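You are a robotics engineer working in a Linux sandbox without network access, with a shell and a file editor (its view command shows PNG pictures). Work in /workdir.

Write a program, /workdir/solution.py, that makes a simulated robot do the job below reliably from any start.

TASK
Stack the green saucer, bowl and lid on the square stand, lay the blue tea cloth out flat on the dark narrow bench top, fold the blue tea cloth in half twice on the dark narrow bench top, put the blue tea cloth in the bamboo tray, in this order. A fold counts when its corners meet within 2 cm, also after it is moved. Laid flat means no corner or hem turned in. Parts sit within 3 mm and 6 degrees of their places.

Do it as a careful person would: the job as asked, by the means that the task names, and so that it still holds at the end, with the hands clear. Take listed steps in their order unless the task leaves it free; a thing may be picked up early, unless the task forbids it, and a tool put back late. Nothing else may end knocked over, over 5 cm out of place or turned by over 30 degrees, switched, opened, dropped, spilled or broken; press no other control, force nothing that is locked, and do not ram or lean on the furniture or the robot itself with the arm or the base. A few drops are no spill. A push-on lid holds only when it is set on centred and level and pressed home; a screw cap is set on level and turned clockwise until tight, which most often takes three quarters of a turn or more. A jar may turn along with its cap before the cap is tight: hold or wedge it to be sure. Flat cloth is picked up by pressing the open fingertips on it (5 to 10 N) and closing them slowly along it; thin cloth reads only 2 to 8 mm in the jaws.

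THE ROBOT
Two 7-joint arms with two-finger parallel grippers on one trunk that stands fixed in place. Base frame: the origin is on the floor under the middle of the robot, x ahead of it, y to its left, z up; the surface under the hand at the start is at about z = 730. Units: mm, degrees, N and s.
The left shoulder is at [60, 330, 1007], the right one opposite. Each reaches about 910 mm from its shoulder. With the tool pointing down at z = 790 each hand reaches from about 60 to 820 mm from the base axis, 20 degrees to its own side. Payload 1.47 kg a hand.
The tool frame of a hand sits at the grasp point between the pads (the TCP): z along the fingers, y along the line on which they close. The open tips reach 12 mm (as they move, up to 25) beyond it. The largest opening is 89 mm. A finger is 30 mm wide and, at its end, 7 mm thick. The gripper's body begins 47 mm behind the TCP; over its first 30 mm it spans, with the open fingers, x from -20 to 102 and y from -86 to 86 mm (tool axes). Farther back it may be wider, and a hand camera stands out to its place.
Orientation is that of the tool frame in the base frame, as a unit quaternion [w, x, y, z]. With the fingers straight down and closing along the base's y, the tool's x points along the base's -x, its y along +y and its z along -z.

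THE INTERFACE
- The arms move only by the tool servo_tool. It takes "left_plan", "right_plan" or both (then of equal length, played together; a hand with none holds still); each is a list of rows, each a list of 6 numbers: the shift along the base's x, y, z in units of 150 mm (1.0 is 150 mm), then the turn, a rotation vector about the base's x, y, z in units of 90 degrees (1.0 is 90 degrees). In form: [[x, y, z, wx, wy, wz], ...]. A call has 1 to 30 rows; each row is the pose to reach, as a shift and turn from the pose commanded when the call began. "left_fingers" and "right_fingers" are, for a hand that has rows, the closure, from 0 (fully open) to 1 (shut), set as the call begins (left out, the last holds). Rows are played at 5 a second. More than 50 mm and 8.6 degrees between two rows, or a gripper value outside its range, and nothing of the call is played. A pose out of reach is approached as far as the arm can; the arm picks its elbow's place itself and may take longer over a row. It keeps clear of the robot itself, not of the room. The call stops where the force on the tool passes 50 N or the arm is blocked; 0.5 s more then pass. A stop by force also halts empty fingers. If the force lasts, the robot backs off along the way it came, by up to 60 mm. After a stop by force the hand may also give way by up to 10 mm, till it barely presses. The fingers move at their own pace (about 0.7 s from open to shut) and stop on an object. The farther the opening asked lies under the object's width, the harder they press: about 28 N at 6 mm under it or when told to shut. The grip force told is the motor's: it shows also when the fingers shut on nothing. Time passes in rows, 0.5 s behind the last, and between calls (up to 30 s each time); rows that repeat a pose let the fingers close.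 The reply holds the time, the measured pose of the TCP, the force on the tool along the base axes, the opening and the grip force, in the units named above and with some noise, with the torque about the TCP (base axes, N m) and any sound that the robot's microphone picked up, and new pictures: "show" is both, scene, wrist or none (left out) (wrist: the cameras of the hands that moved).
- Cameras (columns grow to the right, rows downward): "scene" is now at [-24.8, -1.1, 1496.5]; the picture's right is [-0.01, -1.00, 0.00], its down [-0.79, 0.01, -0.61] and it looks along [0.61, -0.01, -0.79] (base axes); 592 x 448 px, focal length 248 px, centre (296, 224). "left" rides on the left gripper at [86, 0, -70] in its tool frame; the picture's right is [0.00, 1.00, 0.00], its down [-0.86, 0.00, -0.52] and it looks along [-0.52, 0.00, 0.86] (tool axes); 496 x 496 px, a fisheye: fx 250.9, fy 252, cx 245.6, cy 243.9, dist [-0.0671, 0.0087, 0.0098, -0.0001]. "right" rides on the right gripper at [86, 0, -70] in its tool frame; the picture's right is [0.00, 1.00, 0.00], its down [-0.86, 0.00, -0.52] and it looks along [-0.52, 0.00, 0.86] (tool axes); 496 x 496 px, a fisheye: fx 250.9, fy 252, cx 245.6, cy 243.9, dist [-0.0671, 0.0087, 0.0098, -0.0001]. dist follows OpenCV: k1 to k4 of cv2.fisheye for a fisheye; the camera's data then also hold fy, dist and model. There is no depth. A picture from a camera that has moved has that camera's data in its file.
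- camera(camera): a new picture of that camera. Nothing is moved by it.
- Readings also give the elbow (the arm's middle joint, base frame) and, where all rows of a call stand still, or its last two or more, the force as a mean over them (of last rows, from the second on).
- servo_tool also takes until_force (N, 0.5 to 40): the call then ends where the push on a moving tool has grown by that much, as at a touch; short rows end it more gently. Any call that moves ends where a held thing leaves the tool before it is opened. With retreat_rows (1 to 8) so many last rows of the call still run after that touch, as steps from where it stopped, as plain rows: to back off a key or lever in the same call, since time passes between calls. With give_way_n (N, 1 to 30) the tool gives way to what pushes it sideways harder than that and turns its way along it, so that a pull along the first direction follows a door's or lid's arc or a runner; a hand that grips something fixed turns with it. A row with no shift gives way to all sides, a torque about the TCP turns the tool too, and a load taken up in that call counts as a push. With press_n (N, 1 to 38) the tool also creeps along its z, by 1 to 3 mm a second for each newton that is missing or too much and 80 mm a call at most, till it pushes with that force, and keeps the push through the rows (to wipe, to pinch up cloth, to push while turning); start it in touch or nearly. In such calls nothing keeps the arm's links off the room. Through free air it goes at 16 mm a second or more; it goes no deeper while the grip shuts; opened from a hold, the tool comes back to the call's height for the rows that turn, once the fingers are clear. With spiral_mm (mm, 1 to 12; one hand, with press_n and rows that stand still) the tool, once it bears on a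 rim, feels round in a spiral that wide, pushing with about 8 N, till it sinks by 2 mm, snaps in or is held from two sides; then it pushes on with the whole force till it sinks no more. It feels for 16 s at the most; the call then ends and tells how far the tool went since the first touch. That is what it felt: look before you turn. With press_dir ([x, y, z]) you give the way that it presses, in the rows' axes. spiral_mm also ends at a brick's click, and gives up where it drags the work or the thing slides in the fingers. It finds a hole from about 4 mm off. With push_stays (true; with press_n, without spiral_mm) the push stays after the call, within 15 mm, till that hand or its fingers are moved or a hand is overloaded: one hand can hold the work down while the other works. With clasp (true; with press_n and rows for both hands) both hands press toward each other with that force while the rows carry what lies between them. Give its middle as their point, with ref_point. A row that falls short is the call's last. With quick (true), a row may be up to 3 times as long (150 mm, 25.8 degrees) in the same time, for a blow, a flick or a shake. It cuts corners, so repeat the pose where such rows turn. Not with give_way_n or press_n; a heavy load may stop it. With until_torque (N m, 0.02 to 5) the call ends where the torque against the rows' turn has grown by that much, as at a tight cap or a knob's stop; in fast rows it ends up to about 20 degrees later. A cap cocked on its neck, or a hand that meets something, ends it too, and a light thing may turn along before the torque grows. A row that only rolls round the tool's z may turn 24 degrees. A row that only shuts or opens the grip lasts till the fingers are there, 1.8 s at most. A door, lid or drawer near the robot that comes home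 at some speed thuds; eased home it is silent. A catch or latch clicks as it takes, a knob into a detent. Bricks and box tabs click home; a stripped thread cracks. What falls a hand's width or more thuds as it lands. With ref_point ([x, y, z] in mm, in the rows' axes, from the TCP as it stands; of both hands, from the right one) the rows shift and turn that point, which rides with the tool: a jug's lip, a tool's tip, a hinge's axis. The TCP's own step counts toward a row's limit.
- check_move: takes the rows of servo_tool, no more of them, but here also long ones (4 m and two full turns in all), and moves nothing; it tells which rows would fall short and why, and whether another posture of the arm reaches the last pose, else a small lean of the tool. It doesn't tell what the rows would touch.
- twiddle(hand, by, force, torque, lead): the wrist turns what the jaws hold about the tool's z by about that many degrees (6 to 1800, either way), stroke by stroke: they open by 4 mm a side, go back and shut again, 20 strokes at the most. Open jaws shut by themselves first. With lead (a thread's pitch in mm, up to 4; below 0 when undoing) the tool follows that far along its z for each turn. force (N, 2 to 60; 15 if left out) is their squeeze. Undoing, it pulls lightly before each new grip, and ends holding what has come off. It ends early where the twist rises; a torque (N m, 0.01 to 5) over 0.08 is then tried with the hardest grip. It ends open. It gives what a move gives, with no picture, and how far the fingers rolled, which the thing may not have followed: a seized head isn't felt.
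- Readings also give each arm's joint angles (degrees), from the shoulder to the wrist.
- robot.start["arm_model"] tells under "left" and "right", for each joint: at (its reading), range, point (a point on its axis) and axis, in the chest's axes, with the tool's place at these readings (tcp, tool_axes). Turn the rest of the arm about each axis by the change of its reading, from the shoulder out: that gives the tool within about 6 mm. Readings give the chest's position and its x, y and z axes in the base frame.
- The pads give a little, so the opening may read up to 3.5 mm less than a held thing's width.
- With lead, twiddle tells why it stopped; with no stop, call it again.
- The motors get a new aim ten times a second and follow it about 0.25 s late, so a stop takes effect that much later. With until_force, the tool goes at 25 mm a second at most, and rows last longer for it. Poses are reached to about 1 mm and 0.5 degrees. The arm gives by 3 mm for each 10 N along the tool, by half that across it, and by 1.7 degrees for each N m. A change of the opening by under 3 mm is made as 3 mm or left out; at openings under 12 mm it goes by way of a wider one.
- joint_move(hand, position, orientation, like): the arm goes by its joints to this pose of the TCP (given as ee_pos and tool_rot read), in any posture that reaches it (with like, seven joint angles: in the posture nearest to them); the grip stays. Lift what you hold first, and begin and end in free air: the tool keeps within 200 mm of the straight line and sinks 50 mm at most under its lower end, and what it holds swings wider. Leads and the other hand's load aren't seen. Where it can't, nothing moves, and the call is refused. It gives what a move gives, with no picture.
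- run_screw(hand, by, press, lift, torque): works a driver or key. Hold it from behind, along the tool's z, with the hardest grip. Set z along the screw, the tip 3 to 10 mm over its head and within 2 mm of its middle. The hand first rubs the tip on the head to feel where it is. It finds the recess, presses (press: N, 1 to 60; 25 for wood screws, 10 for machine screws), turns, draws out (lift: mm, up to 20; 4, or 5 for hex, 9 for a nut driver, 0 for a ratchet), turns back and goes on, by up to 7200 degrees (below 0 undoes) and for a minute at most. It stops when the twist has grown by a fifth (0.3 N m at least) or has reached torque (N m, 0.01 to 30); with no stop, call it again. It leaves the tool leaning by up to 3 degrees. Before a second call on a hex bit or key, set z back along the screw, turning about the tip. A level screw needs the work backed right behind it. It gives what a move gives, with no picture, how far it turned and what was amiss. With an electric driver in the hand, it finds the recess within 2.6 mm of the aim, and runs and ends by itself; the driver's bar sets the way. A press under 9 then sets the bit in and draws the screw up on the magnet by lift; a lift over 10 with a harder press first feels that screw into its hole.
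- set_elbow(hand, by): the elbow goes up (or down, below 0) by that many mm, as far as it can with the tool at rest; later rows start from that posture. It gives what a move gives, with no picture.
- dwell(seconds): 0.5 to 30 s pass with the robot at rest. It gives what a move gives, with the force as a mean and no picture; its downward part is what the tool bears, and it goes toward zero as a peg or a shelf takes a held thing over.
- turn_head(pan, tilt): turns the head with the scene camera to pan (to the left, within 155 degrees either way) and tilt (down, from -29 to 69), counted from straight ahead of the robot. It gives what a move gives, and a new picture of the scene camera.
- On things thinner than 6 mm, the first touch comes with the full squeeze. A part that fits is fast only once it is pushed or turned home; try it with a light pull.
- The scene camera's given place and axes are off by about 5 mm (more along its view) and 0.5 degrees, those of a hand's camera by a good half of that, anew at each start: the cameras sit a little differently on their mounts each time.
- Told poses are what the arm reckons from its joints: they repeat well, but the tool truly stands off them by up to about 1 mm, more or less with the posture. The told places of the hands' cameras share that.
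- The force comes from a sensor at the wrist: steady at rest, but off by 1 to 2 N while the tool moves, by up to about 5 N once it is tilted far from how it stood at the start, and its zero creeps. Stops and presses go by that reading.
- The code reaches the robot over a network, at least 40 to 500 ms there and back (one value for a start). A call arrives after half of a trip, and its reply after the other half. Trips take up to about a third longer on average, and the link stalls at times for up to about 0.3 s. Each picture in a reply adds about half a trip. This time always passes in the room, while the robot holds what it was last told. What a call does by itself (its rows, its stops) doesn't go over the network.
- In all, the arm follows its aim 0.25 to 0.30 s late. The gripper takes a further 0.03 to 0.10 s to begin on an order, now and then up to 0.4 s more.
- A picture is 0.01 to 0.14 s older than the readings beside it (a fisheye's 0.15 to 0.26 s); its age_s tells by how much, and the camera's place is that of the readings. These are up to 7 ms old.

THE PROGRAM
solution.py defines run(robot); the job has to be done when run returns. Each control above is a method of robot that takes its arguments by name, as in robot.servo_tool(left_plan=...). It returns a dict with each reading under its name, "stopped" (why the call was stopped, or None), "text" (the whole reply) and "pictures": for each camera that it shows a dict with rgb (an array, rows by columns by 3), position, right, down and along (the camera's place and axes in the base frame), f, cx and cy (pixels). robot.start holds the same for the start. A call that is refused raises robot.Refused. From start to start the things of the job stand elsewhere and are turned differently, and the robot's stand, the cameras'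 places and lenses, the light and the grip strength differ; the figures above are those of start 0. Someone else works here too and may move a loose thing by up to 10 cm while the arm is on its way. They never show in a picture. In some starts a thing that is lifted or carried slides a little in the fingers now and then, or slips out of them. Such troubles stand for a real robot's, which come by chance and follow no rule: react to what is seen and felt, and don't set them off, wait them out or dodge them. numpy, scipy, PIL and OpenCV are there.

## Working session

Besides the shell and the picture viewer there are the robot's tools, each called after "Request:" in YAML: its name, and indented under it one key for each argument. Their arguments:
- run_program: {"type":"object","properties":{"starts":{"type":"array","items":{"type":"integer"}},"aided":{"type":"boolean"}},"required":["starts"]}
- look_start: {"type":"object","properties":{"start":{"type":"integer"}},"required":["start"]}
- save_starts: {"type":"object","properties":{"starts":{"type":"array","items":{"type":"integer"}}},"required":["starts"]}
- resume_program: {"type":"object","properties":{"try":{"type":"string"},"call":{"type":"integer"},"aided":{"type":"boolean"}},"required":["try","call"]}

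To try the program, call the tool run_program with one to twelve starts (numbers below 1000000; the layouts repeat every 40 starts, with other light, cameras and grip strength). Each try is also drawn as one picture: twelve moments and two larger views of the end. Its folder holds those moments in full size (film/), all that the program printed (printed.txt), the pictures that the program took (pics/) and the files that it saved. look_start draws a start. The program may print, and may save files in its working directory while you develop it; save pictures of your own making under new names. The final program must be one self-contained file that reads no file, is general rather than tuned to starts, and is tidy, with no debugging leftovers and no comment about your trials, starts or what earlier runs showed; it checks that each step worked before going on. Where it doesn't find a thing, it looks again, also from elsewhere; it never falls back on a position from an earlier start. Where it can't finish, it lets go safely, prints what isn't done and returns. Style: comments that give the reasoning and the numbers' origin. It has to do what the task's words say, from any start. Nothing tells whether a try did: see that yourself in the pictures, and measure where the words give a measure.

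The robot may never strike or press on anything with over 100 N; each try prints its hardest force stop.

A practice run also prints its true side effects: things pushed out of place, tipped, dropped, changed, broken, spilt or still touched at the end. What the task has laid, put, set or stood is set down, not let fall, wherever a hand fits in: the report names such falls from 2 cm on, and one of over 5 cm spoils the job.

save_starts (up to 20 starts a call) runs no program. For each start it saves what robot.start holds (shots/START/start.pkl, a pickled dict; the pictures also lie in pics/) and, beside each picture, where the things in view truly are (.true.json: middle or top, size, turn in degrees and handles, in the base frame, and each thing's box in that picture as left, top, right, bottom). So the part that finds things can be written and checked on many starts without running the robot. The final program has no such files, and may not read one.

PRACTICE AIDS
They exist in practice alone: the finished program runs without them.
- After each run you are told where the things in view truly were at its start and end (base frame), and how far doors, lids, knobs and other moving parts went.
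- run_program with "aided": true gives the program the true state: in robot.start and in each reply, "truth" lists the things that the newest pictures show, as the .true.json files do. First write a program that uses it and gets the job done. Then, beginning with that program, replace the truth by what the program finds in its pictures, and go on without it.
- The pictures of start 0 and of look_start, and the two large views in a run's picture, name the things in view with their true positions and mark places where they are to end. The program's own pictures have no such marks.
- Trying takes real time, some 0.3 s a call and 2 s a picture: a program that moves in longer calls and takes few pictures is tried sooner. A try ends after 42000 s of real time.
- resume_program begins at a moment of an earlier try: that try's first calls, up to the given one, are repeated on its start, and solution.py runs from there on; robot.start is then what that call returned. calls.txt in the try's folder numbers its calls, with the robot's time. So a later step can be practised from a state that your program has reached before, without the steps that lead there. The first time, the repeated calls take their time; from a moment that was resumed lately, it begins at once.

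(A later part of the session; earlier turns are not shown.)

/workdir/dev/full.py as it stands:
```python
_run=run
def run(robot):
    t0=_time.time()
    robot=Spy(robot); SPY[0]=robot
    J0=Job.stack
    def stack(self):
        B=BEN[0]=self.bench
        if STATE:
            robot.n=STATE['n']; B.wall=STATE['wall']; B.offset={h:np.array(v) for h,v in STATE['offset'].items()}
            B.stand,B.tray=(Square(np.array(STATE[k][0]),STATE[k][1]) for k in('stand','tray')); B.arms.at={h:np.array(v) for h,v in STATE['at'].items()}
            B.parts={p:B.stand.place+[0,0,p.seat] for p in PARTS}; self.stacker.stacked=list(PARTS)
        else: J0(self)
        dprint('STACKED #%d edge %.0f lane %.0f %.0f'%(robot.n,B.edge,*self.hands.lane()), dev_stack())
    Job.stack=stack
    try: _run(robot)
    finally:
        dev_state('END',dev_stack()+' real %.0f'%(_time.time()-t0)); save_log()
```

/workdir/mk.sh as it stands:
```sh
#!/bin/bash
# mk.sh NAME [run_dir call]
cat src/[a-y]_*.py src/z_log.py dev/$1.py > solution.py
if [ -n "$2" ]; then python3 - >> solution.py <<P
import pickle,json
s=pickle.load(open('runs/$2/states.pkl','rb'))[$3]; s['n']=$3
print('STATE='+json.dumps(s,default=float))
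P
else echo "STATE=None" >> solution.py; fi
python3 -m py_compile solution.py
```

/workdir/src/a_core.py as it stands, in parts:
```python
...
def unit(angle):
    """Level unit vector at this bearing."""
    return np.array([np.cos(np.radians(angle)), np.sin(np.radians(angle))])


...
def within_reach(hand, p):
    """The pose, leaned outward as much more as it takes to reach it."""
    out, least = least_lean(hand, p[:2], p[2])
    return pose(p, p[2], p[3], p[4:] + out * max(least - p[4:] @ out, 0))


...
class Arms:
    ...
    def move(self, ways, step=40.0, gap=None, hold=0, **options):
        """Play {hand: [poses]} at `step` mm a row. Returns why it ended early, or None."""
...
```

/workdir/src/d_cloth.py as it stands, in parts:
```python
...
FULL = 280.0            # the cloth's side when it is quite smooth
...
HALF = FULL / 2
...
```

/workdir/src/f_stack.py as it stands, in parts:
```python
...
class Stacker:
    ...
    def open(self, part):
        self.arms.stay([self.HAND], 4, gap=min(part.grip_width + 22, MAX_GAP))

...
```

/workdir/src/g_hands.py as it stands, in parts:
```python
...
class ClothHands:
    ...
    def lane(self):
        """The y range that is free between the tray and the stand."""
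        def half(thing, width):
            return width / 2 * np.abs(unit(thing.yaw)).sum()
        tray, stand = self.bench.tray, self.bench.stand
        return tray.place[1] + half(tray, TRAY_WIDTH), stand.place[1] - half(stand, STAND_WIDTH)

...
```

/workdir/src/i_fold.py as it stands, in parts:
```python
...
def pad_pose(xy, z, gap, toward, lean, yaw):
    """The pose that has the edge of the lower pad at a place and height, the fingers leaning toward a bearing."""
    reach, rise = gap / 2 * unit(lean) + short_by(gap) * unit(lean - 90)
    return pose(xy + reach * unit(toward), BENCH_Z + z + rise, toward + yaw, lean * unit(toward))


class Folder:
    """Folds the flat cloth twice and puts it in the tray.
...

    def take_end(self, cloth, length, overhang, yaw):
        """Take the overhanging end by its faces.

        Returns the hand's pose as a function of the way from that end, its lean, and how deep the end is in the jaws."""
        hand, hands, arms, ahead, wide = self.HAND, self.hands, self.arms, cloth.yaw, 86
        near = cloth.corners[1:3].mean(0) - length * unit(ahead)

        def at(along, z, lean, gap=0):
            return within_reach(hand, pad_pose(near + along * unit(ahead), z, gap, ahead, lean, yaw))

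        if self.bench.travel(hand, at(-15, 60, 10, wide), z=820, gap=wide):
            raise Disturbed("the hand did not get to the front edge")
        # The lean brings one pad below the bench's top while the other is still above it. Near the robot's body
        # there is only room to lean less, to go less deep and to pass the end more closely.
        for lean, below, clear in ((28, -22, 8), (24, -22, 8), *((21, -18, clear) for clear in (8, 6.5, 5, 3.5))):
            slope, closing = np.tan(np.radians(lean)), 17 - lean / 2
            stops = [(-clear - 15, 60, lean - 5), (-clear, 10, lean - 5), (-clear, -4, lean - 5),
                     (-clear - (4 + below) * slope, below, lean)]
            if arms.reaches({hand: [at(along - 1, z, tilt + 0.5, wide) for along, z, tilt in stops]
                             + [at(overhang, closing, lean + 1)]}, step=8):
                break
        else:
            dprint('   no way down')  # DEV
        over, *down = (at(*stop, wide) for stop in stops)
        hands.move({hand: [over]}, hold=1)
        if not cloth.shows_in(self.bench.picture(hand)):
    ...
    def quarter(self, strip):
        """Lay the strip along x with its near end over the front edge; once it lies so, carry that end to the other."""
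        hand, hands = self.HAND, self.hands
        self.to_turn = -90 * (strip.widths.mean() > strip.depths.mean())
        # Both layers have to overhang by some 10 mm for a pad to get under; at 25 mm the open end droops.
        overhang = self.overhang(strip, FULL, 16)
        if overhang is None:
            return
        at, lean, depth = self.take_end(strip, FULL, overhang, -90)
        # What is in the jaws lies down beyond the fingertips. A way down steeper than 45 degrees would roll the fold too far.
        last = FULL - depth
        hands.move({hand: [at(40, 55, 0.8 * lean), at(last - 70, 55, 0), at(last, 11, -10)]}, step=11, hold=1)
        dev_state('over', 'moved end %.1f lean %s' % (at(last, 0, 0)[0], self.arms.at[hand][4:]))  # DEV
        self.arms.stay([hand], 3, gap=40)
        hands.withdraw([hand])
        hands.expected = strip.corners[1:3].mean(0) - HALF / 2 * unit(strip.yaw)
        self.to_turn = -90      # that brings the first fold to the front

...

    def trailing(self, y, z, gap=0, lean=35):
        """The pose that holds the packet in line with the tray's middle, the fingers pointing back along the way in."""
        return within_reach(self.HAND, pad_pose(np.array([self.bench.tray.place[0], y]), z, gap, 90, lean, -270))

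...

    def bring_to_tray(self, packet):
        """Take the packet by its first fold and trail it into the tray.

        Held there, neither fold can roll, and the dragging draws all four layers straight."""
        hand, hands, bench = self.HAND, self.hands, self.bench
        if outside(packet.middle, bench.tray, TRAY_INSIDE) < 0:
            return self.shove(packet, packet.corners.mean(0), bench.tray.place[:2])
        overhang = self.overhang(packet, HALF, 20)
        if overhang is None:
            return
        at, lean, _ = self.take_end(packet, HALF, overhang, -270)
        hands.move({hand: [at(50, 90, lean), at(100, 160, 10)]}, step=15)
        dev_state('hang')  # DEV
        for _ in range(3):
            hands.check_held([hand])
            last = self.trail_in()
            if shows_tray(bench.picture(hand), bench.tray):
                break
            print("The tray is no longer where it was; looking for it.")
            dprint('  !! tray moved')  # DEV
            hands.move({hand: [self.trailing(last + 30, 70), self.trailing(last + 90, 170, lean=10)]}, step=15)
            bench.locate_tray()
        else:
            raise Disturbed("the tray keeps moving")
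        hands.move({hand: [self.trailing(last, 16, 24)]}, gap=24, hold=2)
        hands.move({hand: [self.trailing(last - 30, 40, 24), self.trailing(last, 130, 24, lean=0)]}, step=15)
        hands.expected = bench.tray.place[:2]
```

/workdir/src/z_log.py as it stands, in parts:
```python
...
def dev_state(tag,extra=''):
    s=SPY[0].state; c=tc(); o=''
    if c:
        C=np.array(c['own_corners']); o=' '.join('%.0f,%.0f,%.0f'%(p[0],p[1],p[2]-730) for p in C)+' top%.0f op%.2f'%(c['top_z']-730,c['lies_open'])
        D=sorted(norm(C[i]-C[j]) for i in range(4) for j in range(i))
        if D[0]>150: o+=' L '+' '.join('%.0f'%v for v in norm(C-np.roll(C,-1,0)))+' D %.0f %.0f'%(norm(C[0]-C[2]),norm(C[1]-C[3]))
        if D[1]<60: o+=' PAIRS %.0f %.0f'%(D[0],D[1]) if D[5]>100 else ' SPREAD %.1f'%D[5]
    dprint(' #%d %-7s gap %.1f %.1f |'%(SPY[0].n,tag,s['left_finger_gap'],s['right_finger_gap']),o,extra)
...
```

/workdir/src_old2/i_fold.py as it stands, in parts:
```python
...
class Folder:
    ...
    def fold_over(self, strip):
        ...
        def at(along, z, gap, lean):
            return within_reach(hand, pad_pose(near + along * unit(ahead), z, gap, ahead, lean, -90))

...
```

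```bash
cd /workdir && cp -r src src_old7 && python3 - <<'E'
def sub(p,*pairs):
    s=open(p).read()
    for a,b in pairs:
        assert s.count(a)==1,(p,a,s.count(a)); s=s.replace(a,b)
    open(p,'w').write(s)
p='src/i_fold.py'; s=open(p).read()
i=s.index('    def trailing(self'); j=s.index('    def bring_to_tray')
s=s[:i]+'''    def trailing(self, xy, z, heading=-90, lean=35, gap=0):
        """The pose that draws the packet toward a heading, the fingers pointing back at it."""
        return within_reach(self.HAND, pad_pose(np.asarray(xy, float), z, gap, heading + 180, lean, -270))

    def trail_in(self):
        """Draw the hanging packet onto the bench, round a bend and over the tray's rim. Returns where the fingers end.

        Let down on the flat top, a corner that flares may be turned under; the front edge brushes it back."""
        edge, tray, (rim, left) = self.bench.edge, self.bench.tray.place[:2], self.hands.lane()
        y, last = min(rim + 220, left - 105), tray - [0, 45]      # its middle trails 45 mm behind
        # It hangs down by 120 mm, and its layers flare by up to 25.
        way = [self.trailing((edge + x, y), z, 0, lean) for x, z, lean in ((-35, 165, 15), (-35, 80, 15), (30, 50, 25), (90, 42, 25))]
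        # It follows like a trailer whose axle is 108 mm behind the grip. The axle's bend is wider than half the
        # packet, so that the inner side is drawn too and not pushed.
        bend = 110
        for heading in np.arange(0, -91, -10):
            axle = (tray[0] - bend, y - bend) + bend * unit(heading + 90)
            way.append(self.trailing(axle + 108 * unit(heading), 42, heading, 25))
        way += [self.trailing(last + [0, 50], 28), self.trailing(last, 16)]
        self.hands.move({self.HAND: way[:1]}, step=15, hold=2)
        dev_state('edge')  # DEV
        self.hands.move({self.HAND: way[1:]}, step=12, hold=1)
        dev_state('in')  # DEV
        return last

'''+s[j:]
open(p,'w').write(s)
sub(p,
 ('''                     (-clear - (4 + below) * slope, below, lean)]''','''                     (-3 - below * slope, below, lean)]'''),
 ('def take_end(self, cloth, length, overhang, yaw):','def take_end(self, cloth, length, overhang):'),
 ('z, gap, ahead, lean, yaw))','z, gap, ahead, lean, -90))'),
 ('self.take_end(strip, FULL, overhang, -90)','self.take_end(strip, FULL, overhang)'),
 ('self.take_end(packet, HALF, overhang, -270)','self.take_end(packet, HALF, overhang)'),
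 ('[self.trailing(last + 30, 70), self.trailing(last + 90, 170, lean=10)]','[self.trailing(last + [0, 30], 70), self.trailing(last + [0, 90], 170, lean=10)]'),
 ('[self.trailing(last, 16, 24)]','[self.trailing(last, 16, gap=24)]'),
 ('[self.trailing(last - 30, 40, 24), self.trailing(last, 130, 24, lean=0)]','[self.trailing(last - [0, 30], 40, gap=24), self.trailing(last, 130, lean=0, gap=24)]'))
E
cat > dev/t1.py <<'E'
_ti=Folder.trail_in
def _rep(self):
    for k in range(3):
        last=_ti(self)
        self.hands.move({self.HAND: [self.trailing(last + [0, 30], 70), self.trailing(last + [0, 90], 170, lean=10)]}, step=15)
    return _ti(self)
Folder.trail_in=_rep
E
cat dev/full.py >> dev/t1.py; ./mk.sh t1; sed -n '/def take_end/,/return at, lean/p' src/i_fold.py | head -32
```

```text
    def take_end(self, cloth, length, overhang):
        """Take the overhanging end by its faces.

        Returns the hand's pose as a function of the way from that end, its lean, and how deep the end is in the jaws."""
        hand, hands, arms, ahead, wide = self.HAND, self.hands, self.arms, cloth.yaw, 86
        near = cloth.corners[1:3].mean(0) - length * unit(ahead)

        def at(along, z, lean, gap=0):
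            return within_reach(hand, pad_pose(near + along * unit(ahead), z, gap, ahead, lean, -90))

        if self.bench.travel(hand, at(-15, 60, 10, wide), z=820, gap=wide):
            raise Disturbed("the hand did not get to the front edge")
        # The lean brings one pad below the bench's top while the other is still above it. Near the robot's body
        # there is only room to lean less, to go less deep and to pass the end more closely.
        for lean, below, clear in ((28, -22, 8), (24, -22, 8), *((21, -18, clear) for clear in (8, 6.5, 5, 3.5))):
            slope, closing = np.tan(np.radians(lean)), 17 - lean / 2
            stops = [(-clear - 15, 60, lean - 5), (-clear, 10, lean - 5), (-clear, -4, lean - 5),
                     (-3 - below * slope, below, lean)]
            if arms.reaches({hand: [at(along - 1, z, tilt + 0.5, wide) for along, z, tilt in stops]
                             + [at(overhang, closing, lean + 1)]}, step=8):
                break
        else:
            dprint('   no way down')  # DEV
        over, *down = (at(*stop, wide) for stop in stops)
        hands.move({hand: [over]}, hold=1)
        if not cloth.shows_in(self.bench.picture(hand)):
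            raise Disturbed("the cloth was moved")
        arms.go(hand, *down, step=8, hold=1)
        arms.go(hand, at(overhang + 2, below, lean, wide), step=3, until_force=3)
        under = min((arms.measured(hand) - at(0, 0, lean, wide))[:2] @ unit(ahead) - 1, overhang)
        hands.move({hand: [at(along, z, lean, wide) for along, z in ((under, below), (under + 2, 2), (overhang + 8, closing))]},
                   step=6, hold=1)
```

Request:
run_program:
  starts: [94,35,23,24,25,26,29,30,31,33,34,27]
  aided: true

```text
start 94: the program ran to its end; ended at 674 s after 315 calls; force stops 0; side effects: none; picture: runs/082_start94/film.png
truly, at the start (base frame, mm): square brewing stand middle [450.0, 235.0, 737.0], turned 70.0 degrees; green saucer middle [540.0, 384.0, 739.0], turned -53.0 degrees; brewing bowl middle [341.0, 385.0, 753.0], turned 80.0 degrees; brewing bowl lid middle [280.0, 249.0, 743.0], turned 8.0 degrees; blue tea cloth middle [492.0, 17.0, 746.0], its own corners [[465.0, -48.0, 731.0], [453.0, 80.0, 732.0], [569.0, 110.0, 737.0], [497.0, -109.0, 731.0]], 34% lying open; dark narrow bench top top [424.0, -265.0, 730.0], turned -90.0 degrees; cloth tray top [400.0, -255.0, 735.0], turned -90.0 degrees; bamboo tray middle [400.0, -255.0, 739.0], turned -90.0 degrees
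truly, at the end (base frame, mm): square brewing stand middle [450.0, 235.0, 737.0], turned 70.0 degrees; green saucer middle [451.0, 235.0, 748.0], turned -89.0 degrees; brewing bowl middle [451.0, 236.0, 767.0], turned 80.0 degrees; brewing bowl lid middle [451.0, 235.0, 797.0], turned 8.0 degrees; blue tea cloth middle [404.0, -257.0, 738.0], its own corners [[343.0, -190.0, 746.0], [352.0, -191.0, 747.0], [341.0, -189.0, 737.0], [339.0, -190.0, 738.0]], 26% lying open; dark narrow bench top top [424.0, -265.0, 730.0], turned -90.0 degrees; cloth tray top [400.0, -255.0, 735.0], turned -90.0 degrees; upper lantern storey middle [310.0, -455.0, 750.0], turned -90.0 degrees; large lantern roof middle [435.0, -500.0, 753.0], turned -90.0 degrees; finished pagoda lantern middle [578.0, -530.0, 869.0], turned -90.0 degrees; bamboo tray middle [400.0, -255.0, 739.0], turned -90.0 degrees; lantern floor middle [310.0, -555.0, 745.0], turned -90.0 degrees; lotus bud middle [327.0, 713.0, 796.0], turned -90.0 degrees; lantern plinth middle [440.0, -680.0, 748.0], turned -90.0 degrees; frog finial middle [300.0, -670.0, 746.0], turned -90.0 degrees; small pink petal middle [258.0, 731.0, 769.0], turned 0.0 degrees
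The job is done.

start 35: the program ran to its end; ended at 1242 s after 502 calls; force stops 0; side effects: none; picture: runs/082_start35/film.png
truly, at the start (base frame, mm): square brewing stand middle [365.0, 161.0, 737.0], turned 158.0 degrees; green saucer middle [505.0, 395.0, 739.0], turned -130.0 degrees; brewing bowl middle [338.0, 474.0, 753.0], turned 42.0 degrees; brewing bowl lid middle [362.0, 310.0, 743.0], turned 84.0 degrees; blue tea cloth middle [571.0, 38.0, 747.0], its own corners [[573.0, -5.0, 731.0], [548.0, 92.0, 731.0], [624.0, 138.0, 731.0], [610.0, -95.0, 731.0]], 35% lying open; dark narrow bench top top [474.0, -215.0, 730.0], turned -90.0 degrees; cloth tray top [450.0, -205.0, 735.0], turned -90.0 degrees; bamboo tray middle [450.0, -205.0, 739.0], turned -90.0 degrees; upper lantern storey middle [360.0, -405.0, 750.0], turned -90.0 degrees; large lantern roof middle [485.0, -450.0, 753.0], turned -90.0 degrees; finished pagoda lantern middle [627.0, -480.0, 869.0], turned -90.0 degrees
truly, at the end (base frame, mm): square brewing stand middle [361.0, 163.0, 737.0], turned 158.0 degrees; green saucer middle [360.0, 163.0, 748.0], turned -131.0 degrees; brewing bowl middle [360.0, 163.0, 767.0], turned 41.0 degrees; brewing bowl lid middle [360.0, 163.0, 797.0], turned 83.0 degrees; blue tea cloth middle [400.0, 30.0, 735.0], its own corners [[286.0, -106.0, 731.0], [285.0, 125.0, 742.0], [468.0, 192.0, 731.0], [554.0, -64.0, 731.0]], 76% lying open; dark narrow bench top top [474.0, -215.0, 730.0], turned -90.0 degrees; cloth tray top [450.0, -205.0, 735.0], turned -90.0 degrees; upper lantern storey middle [360.0, -405.0, 750.0], turned -90.0 degrees; large lantern roof middle [485.0, -450.0, 753.0], turned -90.0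 degrees; lantern floor middle [360.0, -505.0, 745.0], turned -90.0 degrees; finished pagoda lantern middle [627.0, -480.0, 869.0], turned -90.0 degrees; bamboo tray middle [450.0, -205.0, 739.0], turned -90.0 degrees; frog finial middle [350.0, -620.0, 746.0], turned -90.0 degrees; lantern plinth middle [489.0, -630.0, 748.0], turned -90.0 degrees; lotus bud middle [377.0, 762.0, 796.0], turned -90.0 degrees; red candle middle [360.0, -740.0, 742.0], turned -90.0 degrees
Folding the cloth: out of reach; looking again.
The folds are not neat; laying the cloth flat again.
Spreading the cloth: the fingers are empty; looking again.
Spreading the cloth: the arms would meet; looking again.
Stopping: dev bound.
Not done: lay the cloth flat; fold the cloth twice; put the cloth in the tray.

start 23: the program ran to its end; ended at 628 s after 290 calls; force stops 0; side effects: none; picture: runs/082_start23/film.png
truly, at the start (base frame, mm): square brewing stand middle [571.0, 311.0, 737.0], turned -22.0 degrees; green saucer middle [596.0, 454.0, 739.0], turned -87.0 degrees; brewing bowl middle [400.0, 429.0, 753.0], turned 126.0 degrees; brewing bowl lid middle [412.0, 143.0, 743.0], turned 9.0 degrees; blue tea cloth middle [559.0, 63.0, 747.0], its own corners [[561.0, 25.0, 731.0], [548.0, 119.0, 731.0], [627.0, 149.0, 731.0], [569.0, -74.0, 731.0]], 34% lying open; dark narrow bench top top [524.0, -215.0, 730.0], turned -90.0 degrees; cloth tray top [500.0, -205.0, 735.0], turned -90.0 degrees; bamboo tray middle [500.0, -205.0, 739.0], turned -90.0 degrees
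truly, at the end (base frame, mm): square brewing stand middle [571.0, 311.0, 737.0], turned -22.0 degrees; green saucer middle [570.0, 311.0, 748.0], turned -90.0 degrees; brewing bowl middle [570.0, 312.0, 767.0], turned 126.0 degrees; brewing bowl lid middle [569.0, 312.0, 797.0], turned 9.0 degrees; blue tea cloth middle [498.0, -209.0, 738.0], its own corners [[430.0, -142.0, 736.0], [435.0, -143.0, 738.0], [437.0, -140.0, 739.0], [436.0, -142.0, 736.0]], 27% lying open; dark narrow bench top top [524.0, -215.0, 730.0], turned -90.0 degrees; cloth tray top [500.0, -205.0, 735.0], turned -90.0 degrees; upper lantern storey middle [410.0, -405.0, 750.0], turned -90.0 degrees; lantern floor middle [410.0, -505.0, 745.0], turned -90.0 degrees; large lantern roof middle [535.0, -450.0, 753.0], turned -90.0 degrees; bamboo tray middle [500.0, -205.0, 739.0], turned -90.0 degrees; finished pagoda lantern middle [678.0, -480.0, 869.0], turned -90.0 degrees; frog finial middle [400.0, -620.0, 746.0], turned -90.0 degrees; lantern plinth middle [540.0, -630.0, 748.0], turned -90.0 degrees; lotus bud middle [427.0, 763.0, 796.0], turned -90.0 degrees; red candle middle [410.0, -740.0, 742.0], turned -90.0 degrees
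The job is done.

start 24: the program ran to its end; ended at 652 s after 292 calls; force stops 0; side effects: none; picture: runs/082_start24/film.png
truly, at the start (base frame, mm): square brewing stand middle [552.0, 317.0, 737.0], turned -94.0 degrees; green saucer middle [524.0, 444.0, 739.0], turned -89.0 degrees; brewing bowl middle [399.0, 212.0, 753.0], turned 102.0 degrees; brewing bowl lid middle [377.0, 525.0, 743.0], turned -104.0 degrees; blue tea cloth middle [584.0, 110.0, 746.0], its own corners [[559.0, 56.0, 734.0], [560.0, 182.0, 731.0], [652.0, 202.0, 733.0], [604.0, -17.0, 731.0]], 32% lying open; dark narrow bench top top [524.0, -165.0, 730.0], turned -90.0 degrees; cloth tray top [500.0, -155.0, 735.0], turned -90.0 degrees; bamboo tray middle [500.0, -155.0, 739.0], turned -90.0 degrees; upper lantern storey middle [410.0, -355.0, 750.0], turned -90.0 degrees; lotus bud middle [427.0, 813.0, 796.0], turned -90.0 degrees; large lantern roof middle [535.0, -400.0, 753.0], turned -90.0 degrees
truly, at the end (base frame, mm): square brewing stand middle [552.0, 317.0, 737.0], turned -94.0 degrees; green saucer middle [552.0, 317.0, 748.0], turned -90.0 degrees; brewing bowl middle [552.0, 317.0, 767.0], turned 102.0 degrees; brewing bowl lid middle [551.0, 318.0, 797.0], turned -103.0 degrees; blue tea cloth middle [497.0, -160.0, 737.0], its own corners [[430.0, -96.0, 736.0], [432.0, -95.0, 737.0], [431.0, -94.0, 738.0], [439.0, -91.0, 738.0]], 27% lying open; dark narrow bench top top [524.0, -165.0, 730.0], turned -90.0 degrees; cloth tray top [500.0, -155.0, 735.0], turned -90.0 degrees; upper lantern storey middle [410.0, -355.0, 750.0], turned -90.0 degrees; lantern floor middle [410.0, -455.0, 745.0], turned -90.0 degrees; large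 lantern roof middle [535.0, -400.0, 753.0], turned -90.0 degrees; frog finial middle [400.0, -570.0, 746.0], turned -90.0 degrees; finished pagoda lantern middle [678.0, -430.0, 869.0], turned -90.0 degrees; lantern plinth middle [540.0, -580.0, 748.0], turned -90.0 degrees; bamboo tray middle [500.0, -155.0, 739.0], turned -90.0 degrees; red candle middle [410.0, -690.0, 742.0], turned -90.0 degrees; lantern column middle [515.0, -705.0, 757.0], turned -90.0 degrees
The job is done.

start 25: the program ran to its end; ended at 572 s after 278 calls; force stops 0; side effects: none; picture: runs/082_start25/film.png
truly, at the start (base frame, mm): square brewing stand middle [643.0, 291.0, 737.0], turned -74.0 degrees; green saucer middle [651.0, 436.0, 739.0], turned 49.0 degrees; brewing bowl middle [482.0, 400.0, 753.0], turned 155.0 degrees; brewing bowl lid middle [401.0, 215.0, 743.0], turned 89.0 degrees; blue tea cloth middle [575.0, 66.0, 747.0], its own corners [[541.0, 10.0, 731.0], [537.0, 121.0, 731.0], [647.0, 158.0, 731.0], [604.0, -65.0, 731.0]], 35% lying open; dark narrow bench top top [574.0, -215.0, 730.0], turned -90.0 degrees; cloth tray top [550.0, -205.0, 735.0], turned -90.0 degrees; bamboo tray middle [550.0, -205.0, 739.0], turned -90.0 degrees; upper lantern storey middle [460.0, -405.0, 750.0], turned -90.0 degrees
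truly, at the end (base frame, mm): square brewing stand middle [645.0, 291.0, 737.0], turned -74.0 degrees; green saucer middle [646.0, 291.0, 748.0], turned 52.0 degrees; brewing bowl middle [646.0, 290.0, 767.0], turned 156.0 degrees; brewing bowl lid middle [646.0, 291.0, 797.0], turned 89.0 degrees; blue tea cloth middle [550.0, -208.0, 738.0], its own corners [[481.0, -141.0, 736.0], [490.0, -144.0, 744.0], [489.0, -142.0, 746.0], [486.0, -142.0, 736.0]], 25% lying open; dark narrow bench top top [574.0, -215.0, 730.0], turned -90.0 degrees; cloth tray top [550.0, -205.0, 735.0], turned -90.0 degrees; upper lantern storey middle [460.0, -405.0, 750.0], turned -90.0 degrees; lantern floor middle [460.0, -505.0, 745.0], turned -90.0 degrees; large lantern roof middle [585.0, -450.0, 753.0], turned -90.0 degrees; bamboo tray middle [550.0, -205.0, 739.0], turned -90.0 degrees; frog finial middle [450.0, -620.0, 746.0], turned -90.0 degrees; finished pagoda lantern middle [728.0, -480.0, 869.0], turned -90.0 degrees; lantern plinth middle [590.0, -630.0, 748.0], turned -90.0 degrees; lotus bud middle [477.0, 763.0, 796.0], turned -90.0 degrees; small pink petal middle [338.0, 747.0, 769.0], turned 0.0 degrees
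The job is done.

start 26: the program ran to its end; ended at 1259 s after 549 calls; force stops 0; side effects: none; picture: runs/082_start26/film.png
truly, at the start (base frame, mm): square brewing stand middle [527.0, 237.0, 737.0], turned -25.0 degrees; green saucer middle [516.0, 398.0, 739.0], turned -3.0 degrees; brewing bowl middle [370.0, 355.0, 753.0], turned -131.0 degrees; brewing bowl lid middle [369.0, 236.0, 743.0], turned 155.0 degrees; blue tea cloth middle [608.0, -6.0, 747.0], its own corners [[617.0, -41.0, 731.0], [588.0, 44.0, 731.0], [650.0, 90.0, 731.0], [660.0, -137.0, 731.0]], 33% lying open; dark narrow bench top top [524.0, -265.0, 730.0], turned -90.0 degrees; cloth tray top [500.0, -255.0, 735.0], turned -90.0 degrees; bamboo tray middle [500.0, -255.0, 739.0], turned -90.0 degrees; lotus bud middle [427.0, 713.0, 796.0], turned -90.0 degrees; upper lantern storey middle [410.0, -455.0, 750.0], turned -90.0 degrees; small pink petal middle [358.0, 731.0, 769.0], turned 0.0 degrees
truly, at the end (base frame, mm): square brewing stand middle [527.0, 237.0, 737.0], turned -25.0 degrees; green saucer middle [527.0, 237.0, 748.0], turned -8.0 degrees; brewing bowl middle [526.0, 238.0, 767.0], turned -134.0 degrees; brewing bowl lid middle [526.0, 238.0, 797.0], turned 151.0 degrees; blue tea cloth middle [538.0, 1.0, 734.0], its own corners [[469.0, -59.0, 734.0], [462.0, -46.0, 734.0], [475.0, -63.0, 731.0], [471.0, -64.0, 734.0]], 27% lying open; dark narrow bench top top [524.0, -265.0, 730.0], turned -90.0 degrees; cloth tray top [500.0, -255.0, 735.0], turned -90.0 degrees; upper lantern storey middle [410.0, -455.0, 750.0], turned -90.0 degrees; bamboo tray middle [500.0, -255.0, 739.0], turned -90.0 degrees; lantern floor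 middle [410.0, -555.0, 745.0], turned -90.0 degrees; large lantern roof middle [535.0, -500.0, 753.0], turned -90.0 degrees; finished pagoda lantern middle [678.0, -530.0, 869.0], turned -90.0 degrees; lotus bud middle [427.0, 713.0, 796.0], turned -90.0 degrees; frog finial middle [400.0, -670.0, 746.0], turned -90.0 degrees; small pink petal middle [288.0, 697.0, 769.0], turned 0.0 degrees; lantern plinth middle [540.0, -680.0, 748.0], turned -90.0 degrees
Folding the cloth: out of reach; looking again.
The folds are not neat; laying the cloth flat again.
Folding the cloth: out of reach; looking again.
Stopping: dev bound.
Not done: put the cloth in the tray.

start 29: the program ran to its end; ended at 620 s after 284 calls; force stops 0; side effects: none; picture: runs/082_start29/film.png
truly, at the start (base frame, mm): square brewing stand middle [636.0, 235.0, 737.0], turned -68.0 degrees; green saucer middle [691.0, 388.0, 739.0], turned -175.0 degrees; brewing bowl middle [482.0, 407.0, 753.0], turned -16.0 degrees; brewing bowl lid middle [473.0, 205.0, 743.0], turned -70.0 degrees; blue tea cloth middle [631.0, 32.0, 748.0], its own corners [[645.0, -12.0, 731.0], [595.0, 79.0, 732.0], [686.0, 121.0, 731.0], [658.0, -94.0, 731.0]], 32% lying open; dark narrow bench top top [624.0, -265.0, 730.0], turned -90.0 degrees; cloth tray top [600.0, -255.0, 735.0], turned -90.0 degrees; bamboo tray middle [600.0, -255.0, 739.0], turned -90.0 degrees
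truly, at the end (base frame, mm): square brewing stand middle [636.0, 235.0, 737.0], turned -68.0 degrees; green saucer middle [636.0, 236.0, 748.0], turned -175.0 degrees; brewing bowl middle [636.0, 237.0, 767.0], turned -15.0 degrees; brewing bowl lid middle [636.0, 237.0, 797.0], turned -70.0 degrees; blue tea cloth middle [602.0, -261.0, 738.0], its own corners [[532.0, -194.0, 736.0], [542.0, -198.0, 744.0], [542.0, -192.0, 746.0], [538.0, -193.0, 736.0]], 26% lying open; dark narrow bench top top [624.0, -265.0, 730.0], turned -90.0 degrees; cloth tray top [600.0, -255.0, 735.0], turned -90.0 degrees; upper lantern storey middle [510.0, -455.0, 750.0], turned -90.0 degrees; lantern floor middle [510.0, -555.0, 745.0], turned -90.0 degrees; bamboo tray middle [600.0, -255.0, 739.0], turned -90.0 degrees; large lantern roof middle [635.0, -500.0, 753.0], turned -90.0 degrees; small pink petal middle [388.0, 697.0, 769.0], turned 0.0 degrees; lotus bud middle [527.0, 712.0, 796.0], turned -90.0 degrees; frog finial middle [500.0, -670.0, 746.0], turned -90.0 degrees; small pink petal middle [458.0, 731.0, 769.0], turned 0.0 degrees; finished pagoda lantern middle [777.0, -530.0, 869.0], turned -90.0 degrees
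The job is done.

start 30: the program ran to its end; ended at 803 s after 354 calls; force stops 0; side effects: none; picture: runs/082_start30/film.png
truly, at the start (base frame, mm): square brewing stand middle [675.0, 307.0, 737.0], turned -91.0 degrees; green saucer middle [582.0, 443.0, 739.0], turned -45.0 degrees; brewing bowl middle [434.0, 436.0, 753.0], turned -58.0 degrees; brewing bowl lid middle [551.0, 240.0, 743.0], turned -24.0 degrees; blue tea cloth middle [694.0, 115.0, 746.0], its own corners [[684.0, 54.0, 731.0], [655.0, 166.0, 731.0], [728.0, 217.0, 731.0], [751.0, -11.0, 731.0]], 34% lying open; dark narrow bench top top [624.0, -215.0, 730.0], turned -90.0 degrees; cloth tray top [600.0, -205.0, 735.0], turned -90.0 degrees; bamboo tray middle [600.0, -205.0, 739.0], turned -90.0 degrees; upper lantern storey middle [510.0, -405.0, 750.0], turned -90.0 degrees
truly, at the end (base frame, mm): square brewing stand middle [675.0, 307.0, 737.0], turned -91.0 degrees; green saucer middle [676.0, 307.0, 748.0], turned -45.0 degrees; brewing bowl middle [676.0, 307.0, 767.0], turned -59.0 degrees; brewing bowl lid middle [677.0, 307.0, 797.0], turned -24.0 degrees; blue tea cloth middle [546.0, 76.0, 736.0], its own corners [[583.0, -97.0, 731.0], [514.0, 43.0, 731.0], [560.0, 238.0, 735.0], [493.0, 154.0, 731.0]], 32% lying open; dark narrow bench top top [624.0, -215.0, 730.0], turned -90.0 degrees; cloth tray top [600.0, -205.0, 735.0], turned -90.0 degrees; upper lantern storey middle [510.0, -405.0, 750.0], turned -90.0 degrees; lantern floor middle [510.0, -505.0, 745.0], turned -90.0 degrees; large lantern roof middle [635.0, -450.0, 753.0], turned -90.0 degrees; frog finial middle [500.0, -620.0, 746.0], turned -90.0 degrees; bamboo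 tray middle [600.0, -205.0, 739.0], turned -90.0 degrees; finished pagoda lantern middle [778.0, -480.0, 869.0], turned -90.0 degrees; lantern plinth middle [640.0, -630.0, 748.0], turned -90.0 degrees; small pink petal middle [388.0, 747.0, 769.0], turned 0.0 degrees; lotus bud middle [527.0, 763.0, 796.0], turned -90.0 degrees
Spreading the cloth: the fingers are empty; looking again.
Stopping: dev bound.
Not done: lay the cloth flat; fold the cloth twice; put the cloth in the tray.

start 31: the program ran to its end; ended at 720 s after 346 calls; force stops 0; side effects: none; picture: runs/082_start31/film.png
truly, at the start (base frame, mm): square brewing stand middle [621.0, 244.0, 737.0], turned -143.0 degrees; green saucer middle [708.0, 410.0, 739.0], turned 160.0 degrees; brewing bowl middle [567.0, 395.0, 753.0], turned 84.0 degrees; brewing bowl lid middle [477.0, 255.0, 743.0], turned -78.0 degrees; blue tea cloth middle [653.0, 19.0, 747.0], its own corners [[630.0, -39.0, 731.0], [621.0, 83.0, 731.0], [719.0, 118.0, 731.0], [697.0, -96.0, 731.0]], 34% lying open; dark narrow bench top top [624.0, -265.0, 730.0], turned -90.0 degrees; cloth tray top [600.0, -255.0, 735.0], turned -90.0 degrees; bamboo tray middle [600.0, -255.0, 739.0], turned -90.0 degrees; upper lantern storey middle [510.0, -455.0, 750.0], turned -90.0 degrees
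truly, at the end (base frame, mm): square brewing stand middle [621.0, 244.0, 737.0], turned -143.0 degrees; green saucer middle [622.0, 244.0, 748.0], turned 160.0 degrees; brewing bowl middle [621.0, 244.0, 767.0], turned 84.0 degrees; brewing bowl lid middle [621.0, 243.0, 797.0], turned -78.0 degrees; blue tea cloth middle [600.0, -261.0, 738.0], its own corners [[535.0, -195.0, 737.0], [542.0, -193.0, 740.0], [536.0, -194.0, 736.0], [532.0, -195.0, 736.0]], 27% lying open; dark narrow bench top top [624.0, -265.0, 730.0], turned -90.0 degrees; cloth tray top [600.0, -255.0, 735.0], turned -90.0 degrees; upper lantern storey middle [510.0, -455.0, 750.0], turned -90.0 degrees; lantern floor middle [510.0, -555.0, 745.0], turned -90.0 degrees; bamboo tray middle [600.0, -255.0, 739.0], turned -90.0 degrees; large lantern roof middle [635.0, -500.0, 753.0], turned -90.0 degrees; small pink petal middle [388.0, 697.0, 769.0], turned 0.0 degrees; lotus bud middle [527.0, 712.0, 796.0], turned -90.0 degrees; frog finial middle [500.0, -670.0, 746.0], turned -90.0 degrees; small pink petal middle [458.0, 731.0, 769.0], turned 0.0 degrees; finished pagoda lantern middle [777.0, -530.0, 869.0], turned -90.0 degrees
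The job is done.

start 33: the program ran to its end; ended at 628 s after 290 calls; force stops 0; side effects: none; picture: runs/082_start33/film.png
truly, at the start (base frame, mm): square brewing stand middle [584.0, 232.0, 737.0], turned 18.0 degrees; green saucer middle [686.0, 382.0, 739.0], turned -81.0 degrees; brewing bowl middle [472.0, 377.0, 753.0], turned 77.0 degrees; brewing bowl lid middle [446.0, 259.0, 743.0], turned 91.0 degrees; blue tea cloth middle [722.0, -5.0, 747.0], its own corners [[697.0, -66.0, 733.0], [695.0, 54.0, 731.0], [766.0, 95.0, 731.0], [755.0, -132.0, 731.0]], 33% lying open; dark narrow bench top top [624.0, -265.0, 730.0], turned -90.0 degrees; cloth tray top [600.0, -255.0, 735.0], turned -90.0 degrees; bamboo tray middle [600.0, -255.0, 739.0], turned -90.0 degrees; upper lantern storey middle [510.0, -455.0, 750.0], turned -90.0 degrees
truly, at the end (base frame, mm): square brewing stand middle [584.0, 232.0, 737.0], turned 18.0 degrees; green saucer middle [584.0, 232.0, 748.0], turned -81.0 degrees; brewing bowl middle [584.0, 233.0, 767.0], turned 77.0 degrees; brewing bowl lid middle [584.0, 232.0, 797.0], turned 93.0 degrees; blue tea cloth middle [603.0, -260.0, 738.0], its own corners [[536.0, -194.0, 736.0], [540.0, -195.0, 738.0], [542.0, -190.0, 738.0], [539.0, -194.0, 736.0]], 27% lying open; dark narrow bench top top [624.0, -265.0, 730.0], turned -90.0 degrees; cloth tray top [600.0, -255.0, 735.0], turned -90.0 degrees; upper lantern storey middle [510.0, -455.0, 750.0], turned -90.0 degrees; lantern floor middle [510.0, -555.0, 745.0], turned -90.0 degrees; bamboo tray middle [600.0, -255.0, 739.0], turned -90.0 degrees; large lantern roof middle [635.0, -500.0, 753.0], turned -90.0 degrees; small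 pink petal middle [388.0, 697.0, 769.0], turned 0.0 degrees; lotus bud middle [527.0, 713.0, 796.0], turned -90.0 degrees; frog finial middle [500.0, -670.0, 746.0], turned -90.0 degrees; small pink petal middle [458.0, 731.0, 769.0], turned 0.0 degrees; finished pagoda lantern middle [778.0, -530.0, 869.0], turned -90.0 degrees
The job is done.

start 34: the program ran to its end; ended at 715 s after 309 calls; force stops 0; side effects: none; picture: runs/082_start34/film.png
truly, at the start (base frame, mm): square brewing stand middle [529.0, 230.0, 737.0], turned -96.0 degrees; green saucer middle [666.0, 430.0, 739.0], turned -27.0 degrees; brewing bowl middle [415.0, 362.0, 753.0], turned -25.0 degrees; brewing bowl lid middle [373.0, 218.0, 743.0], turned -29.0 degrees; blue tea cloth middle [532.0, 19.0, 745.0], its own corners [[497.0, -33.0, 731.0], [535.0, 80.0, 731.0], [626.0, 98.0, 742.0], [509.0, -108.0, 731.0]], 32% lying open; dark narrow bench top top [524.0, -265.0, 730.0], turned -90.0 degrees; cloth tray top [500.0, -255.0, 735.0], turned -90.0 degrees; bamboo tray middle [500.0, -255.0, 739.0], turned -90.0 degrees; upper lantern storey middle [410.0, -455.0, 750.0], turned -90.0 degrees
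truly, at the end (base frame, mm): square brewing stand middle [529.0, 230.0, 737.0], turned -96.0 degrees; green saucer middle [529.0, 230.0, 748.0], turned 68.0 degrees; brewing bowl middle [529.0, 231.0, 767.0], turned -25.0 degrees; brewing bowl lid middle [529.0, 230.0, 797.0], turned -29.0 degrees; blue tea cloth middle [495.0, -258.0, 738.0], its own corners [[431.0, -193.0, 736.0], [431.0, -194.0, 737.0], [430.0, -194.0, 738.0], [439.0, -187.0, 739.0]], 26% lying open; dark narrow bench top top [524.0, -265.0, 730.0], turned -90.0 degrees; cloth tray top [500.0, -255.0, 735.0], turned -90.0 degrees; upper lantern storey middle [410.0, -455.0, 750.0], turned -90.0 degrees; bamboo tray middle [500.0, -255.0, 739.0], turned -90.0 degrees; lantern floor middle [410.0, -555.0, 745.0], turned -90.0 degrees; large lantern roof middle [535.0, -500.0, 753.0], turned -90.0 degrees; finished pagoda lantern middle [678.0, -530.0, 869.0], turned -90.0 degrees; lotus bud middle [427.0, 713.0, 796.0], turned -90.0 degrees; frog finial middle [400.0, -670.0, 746.0], turned -90.0 degrees; small pink petal middle [288.0, 697.0, 769.0], turned 0.0 degrees; lantern plinth middle [540.0, -680.0, 748.0], turned -90.0 degrees
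Spreading the cloth: the fingers are empty; looking again.
The job is done.

start 27: the program ran to its end; ended at 683 s after 276 calls; force stops 0; side effects: none; picture: runs/082_start27/film.png
truly, at the start (base frame, mm): square brewing stand middle [726.0, 199.0, 737.0], turned -67.0 degrees; green saucer middle [768.0, 401.0, 739.0], turned 50.0 degrees; brewing bowl middle [622.0, 358.0, 753.0], turned -130.0 degrees; brewing bowl lid middle [569.0, 234.0, 743.0], turned -73.0 degrees; blue tea cloth middle [777.0, 60.0, 745.0], its own corners [[768.0, 8.0, 731.0], [742.0, 120.0, 731.0], [881.0, 114.0, 731.0], [794.0, -67.0, 731.0]], 30% lying open; dark narrow bench top top [724.0, -265.0, 730.0], turned -90.0 degrees; cloth tray top [700.0, -255.0, 735.0], turned -90.0 degrees; small pink petal middle [488.0, 697.0, 769.0], turned 0.0 degrees; small pink petal middle [488.0, 765.0, 769.0], turned 0.0 degrees; small pink petal middle [558.0, 731.0, 769.0], turned 0.0 degrees; small pink petal middle [488.0, 833.0, 769.0], turned 0.0 degrees; lotus bud middle [627.0, 713.0, 796.0], turned -90.0 degrees; petal rack middle [553.0, 765.0, 740.0], turned -90.0 degrees; small pink petal middle [558.0, 799.0, 769.0], turned 0.0 degrees; seed pod middle [628.0, 825.0, 771.0], turned 90.0 degrees; bamboo tray middle [700.0, -255.0, 739.0], turned -90.0 degrees
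truly, at the end (base frame, mm): square brewing stand middle [727.0, 199.0, 737.0], turned -67.0 degrees; green saucer middle [727.0, 199.0, 748.0], turned 45.0 degrees; brewing bowl middle [728.0, 199.0, 767.0], turned -130.0 degrees; brewing bowl lid middle [728.0, 200.0, 797.0], turned -73.0 degrees; blue tea cloth middle [700.0, -262.0, 738.0], its own corners [[632.0, -195.0, 736.0], [640.0, -196.0, 737.0], [640.0, -194.0, 738.0], [636.0, -194.0, 736.0]], 27% lying open; dark narrow bench top top [724.0, -265.0, 730.0], turned -90.0 degrees; cloth tray top [700.0, -255.0, 735.0], turned -90.0 degrees; upper lantern storey middle [610.0, -455.0, 750.0], turned -90.0 degrees; lantern floor middle [610.0, -555.0, 745.0], turned -90.0 degrees; small pink petal middle [488.0, 697.0, 769.0], turned 0.0 degrees; bamboo tray middle [700.0, -255.0, 739.0], turned -90.0 degrees; frog finial middle [600.0, -670.0, 746.0], turned -90.0 degrees; lotus bud middle [627.0, 713.0, 796.0], turned -90.0 degrees; large lantern roof middle [735.0, -500.0, 753.0], turned -90.0 degrees; small pink petal middle [558.0, 731.0, 769.0], turned 0.0 degrees
The job is done.
```

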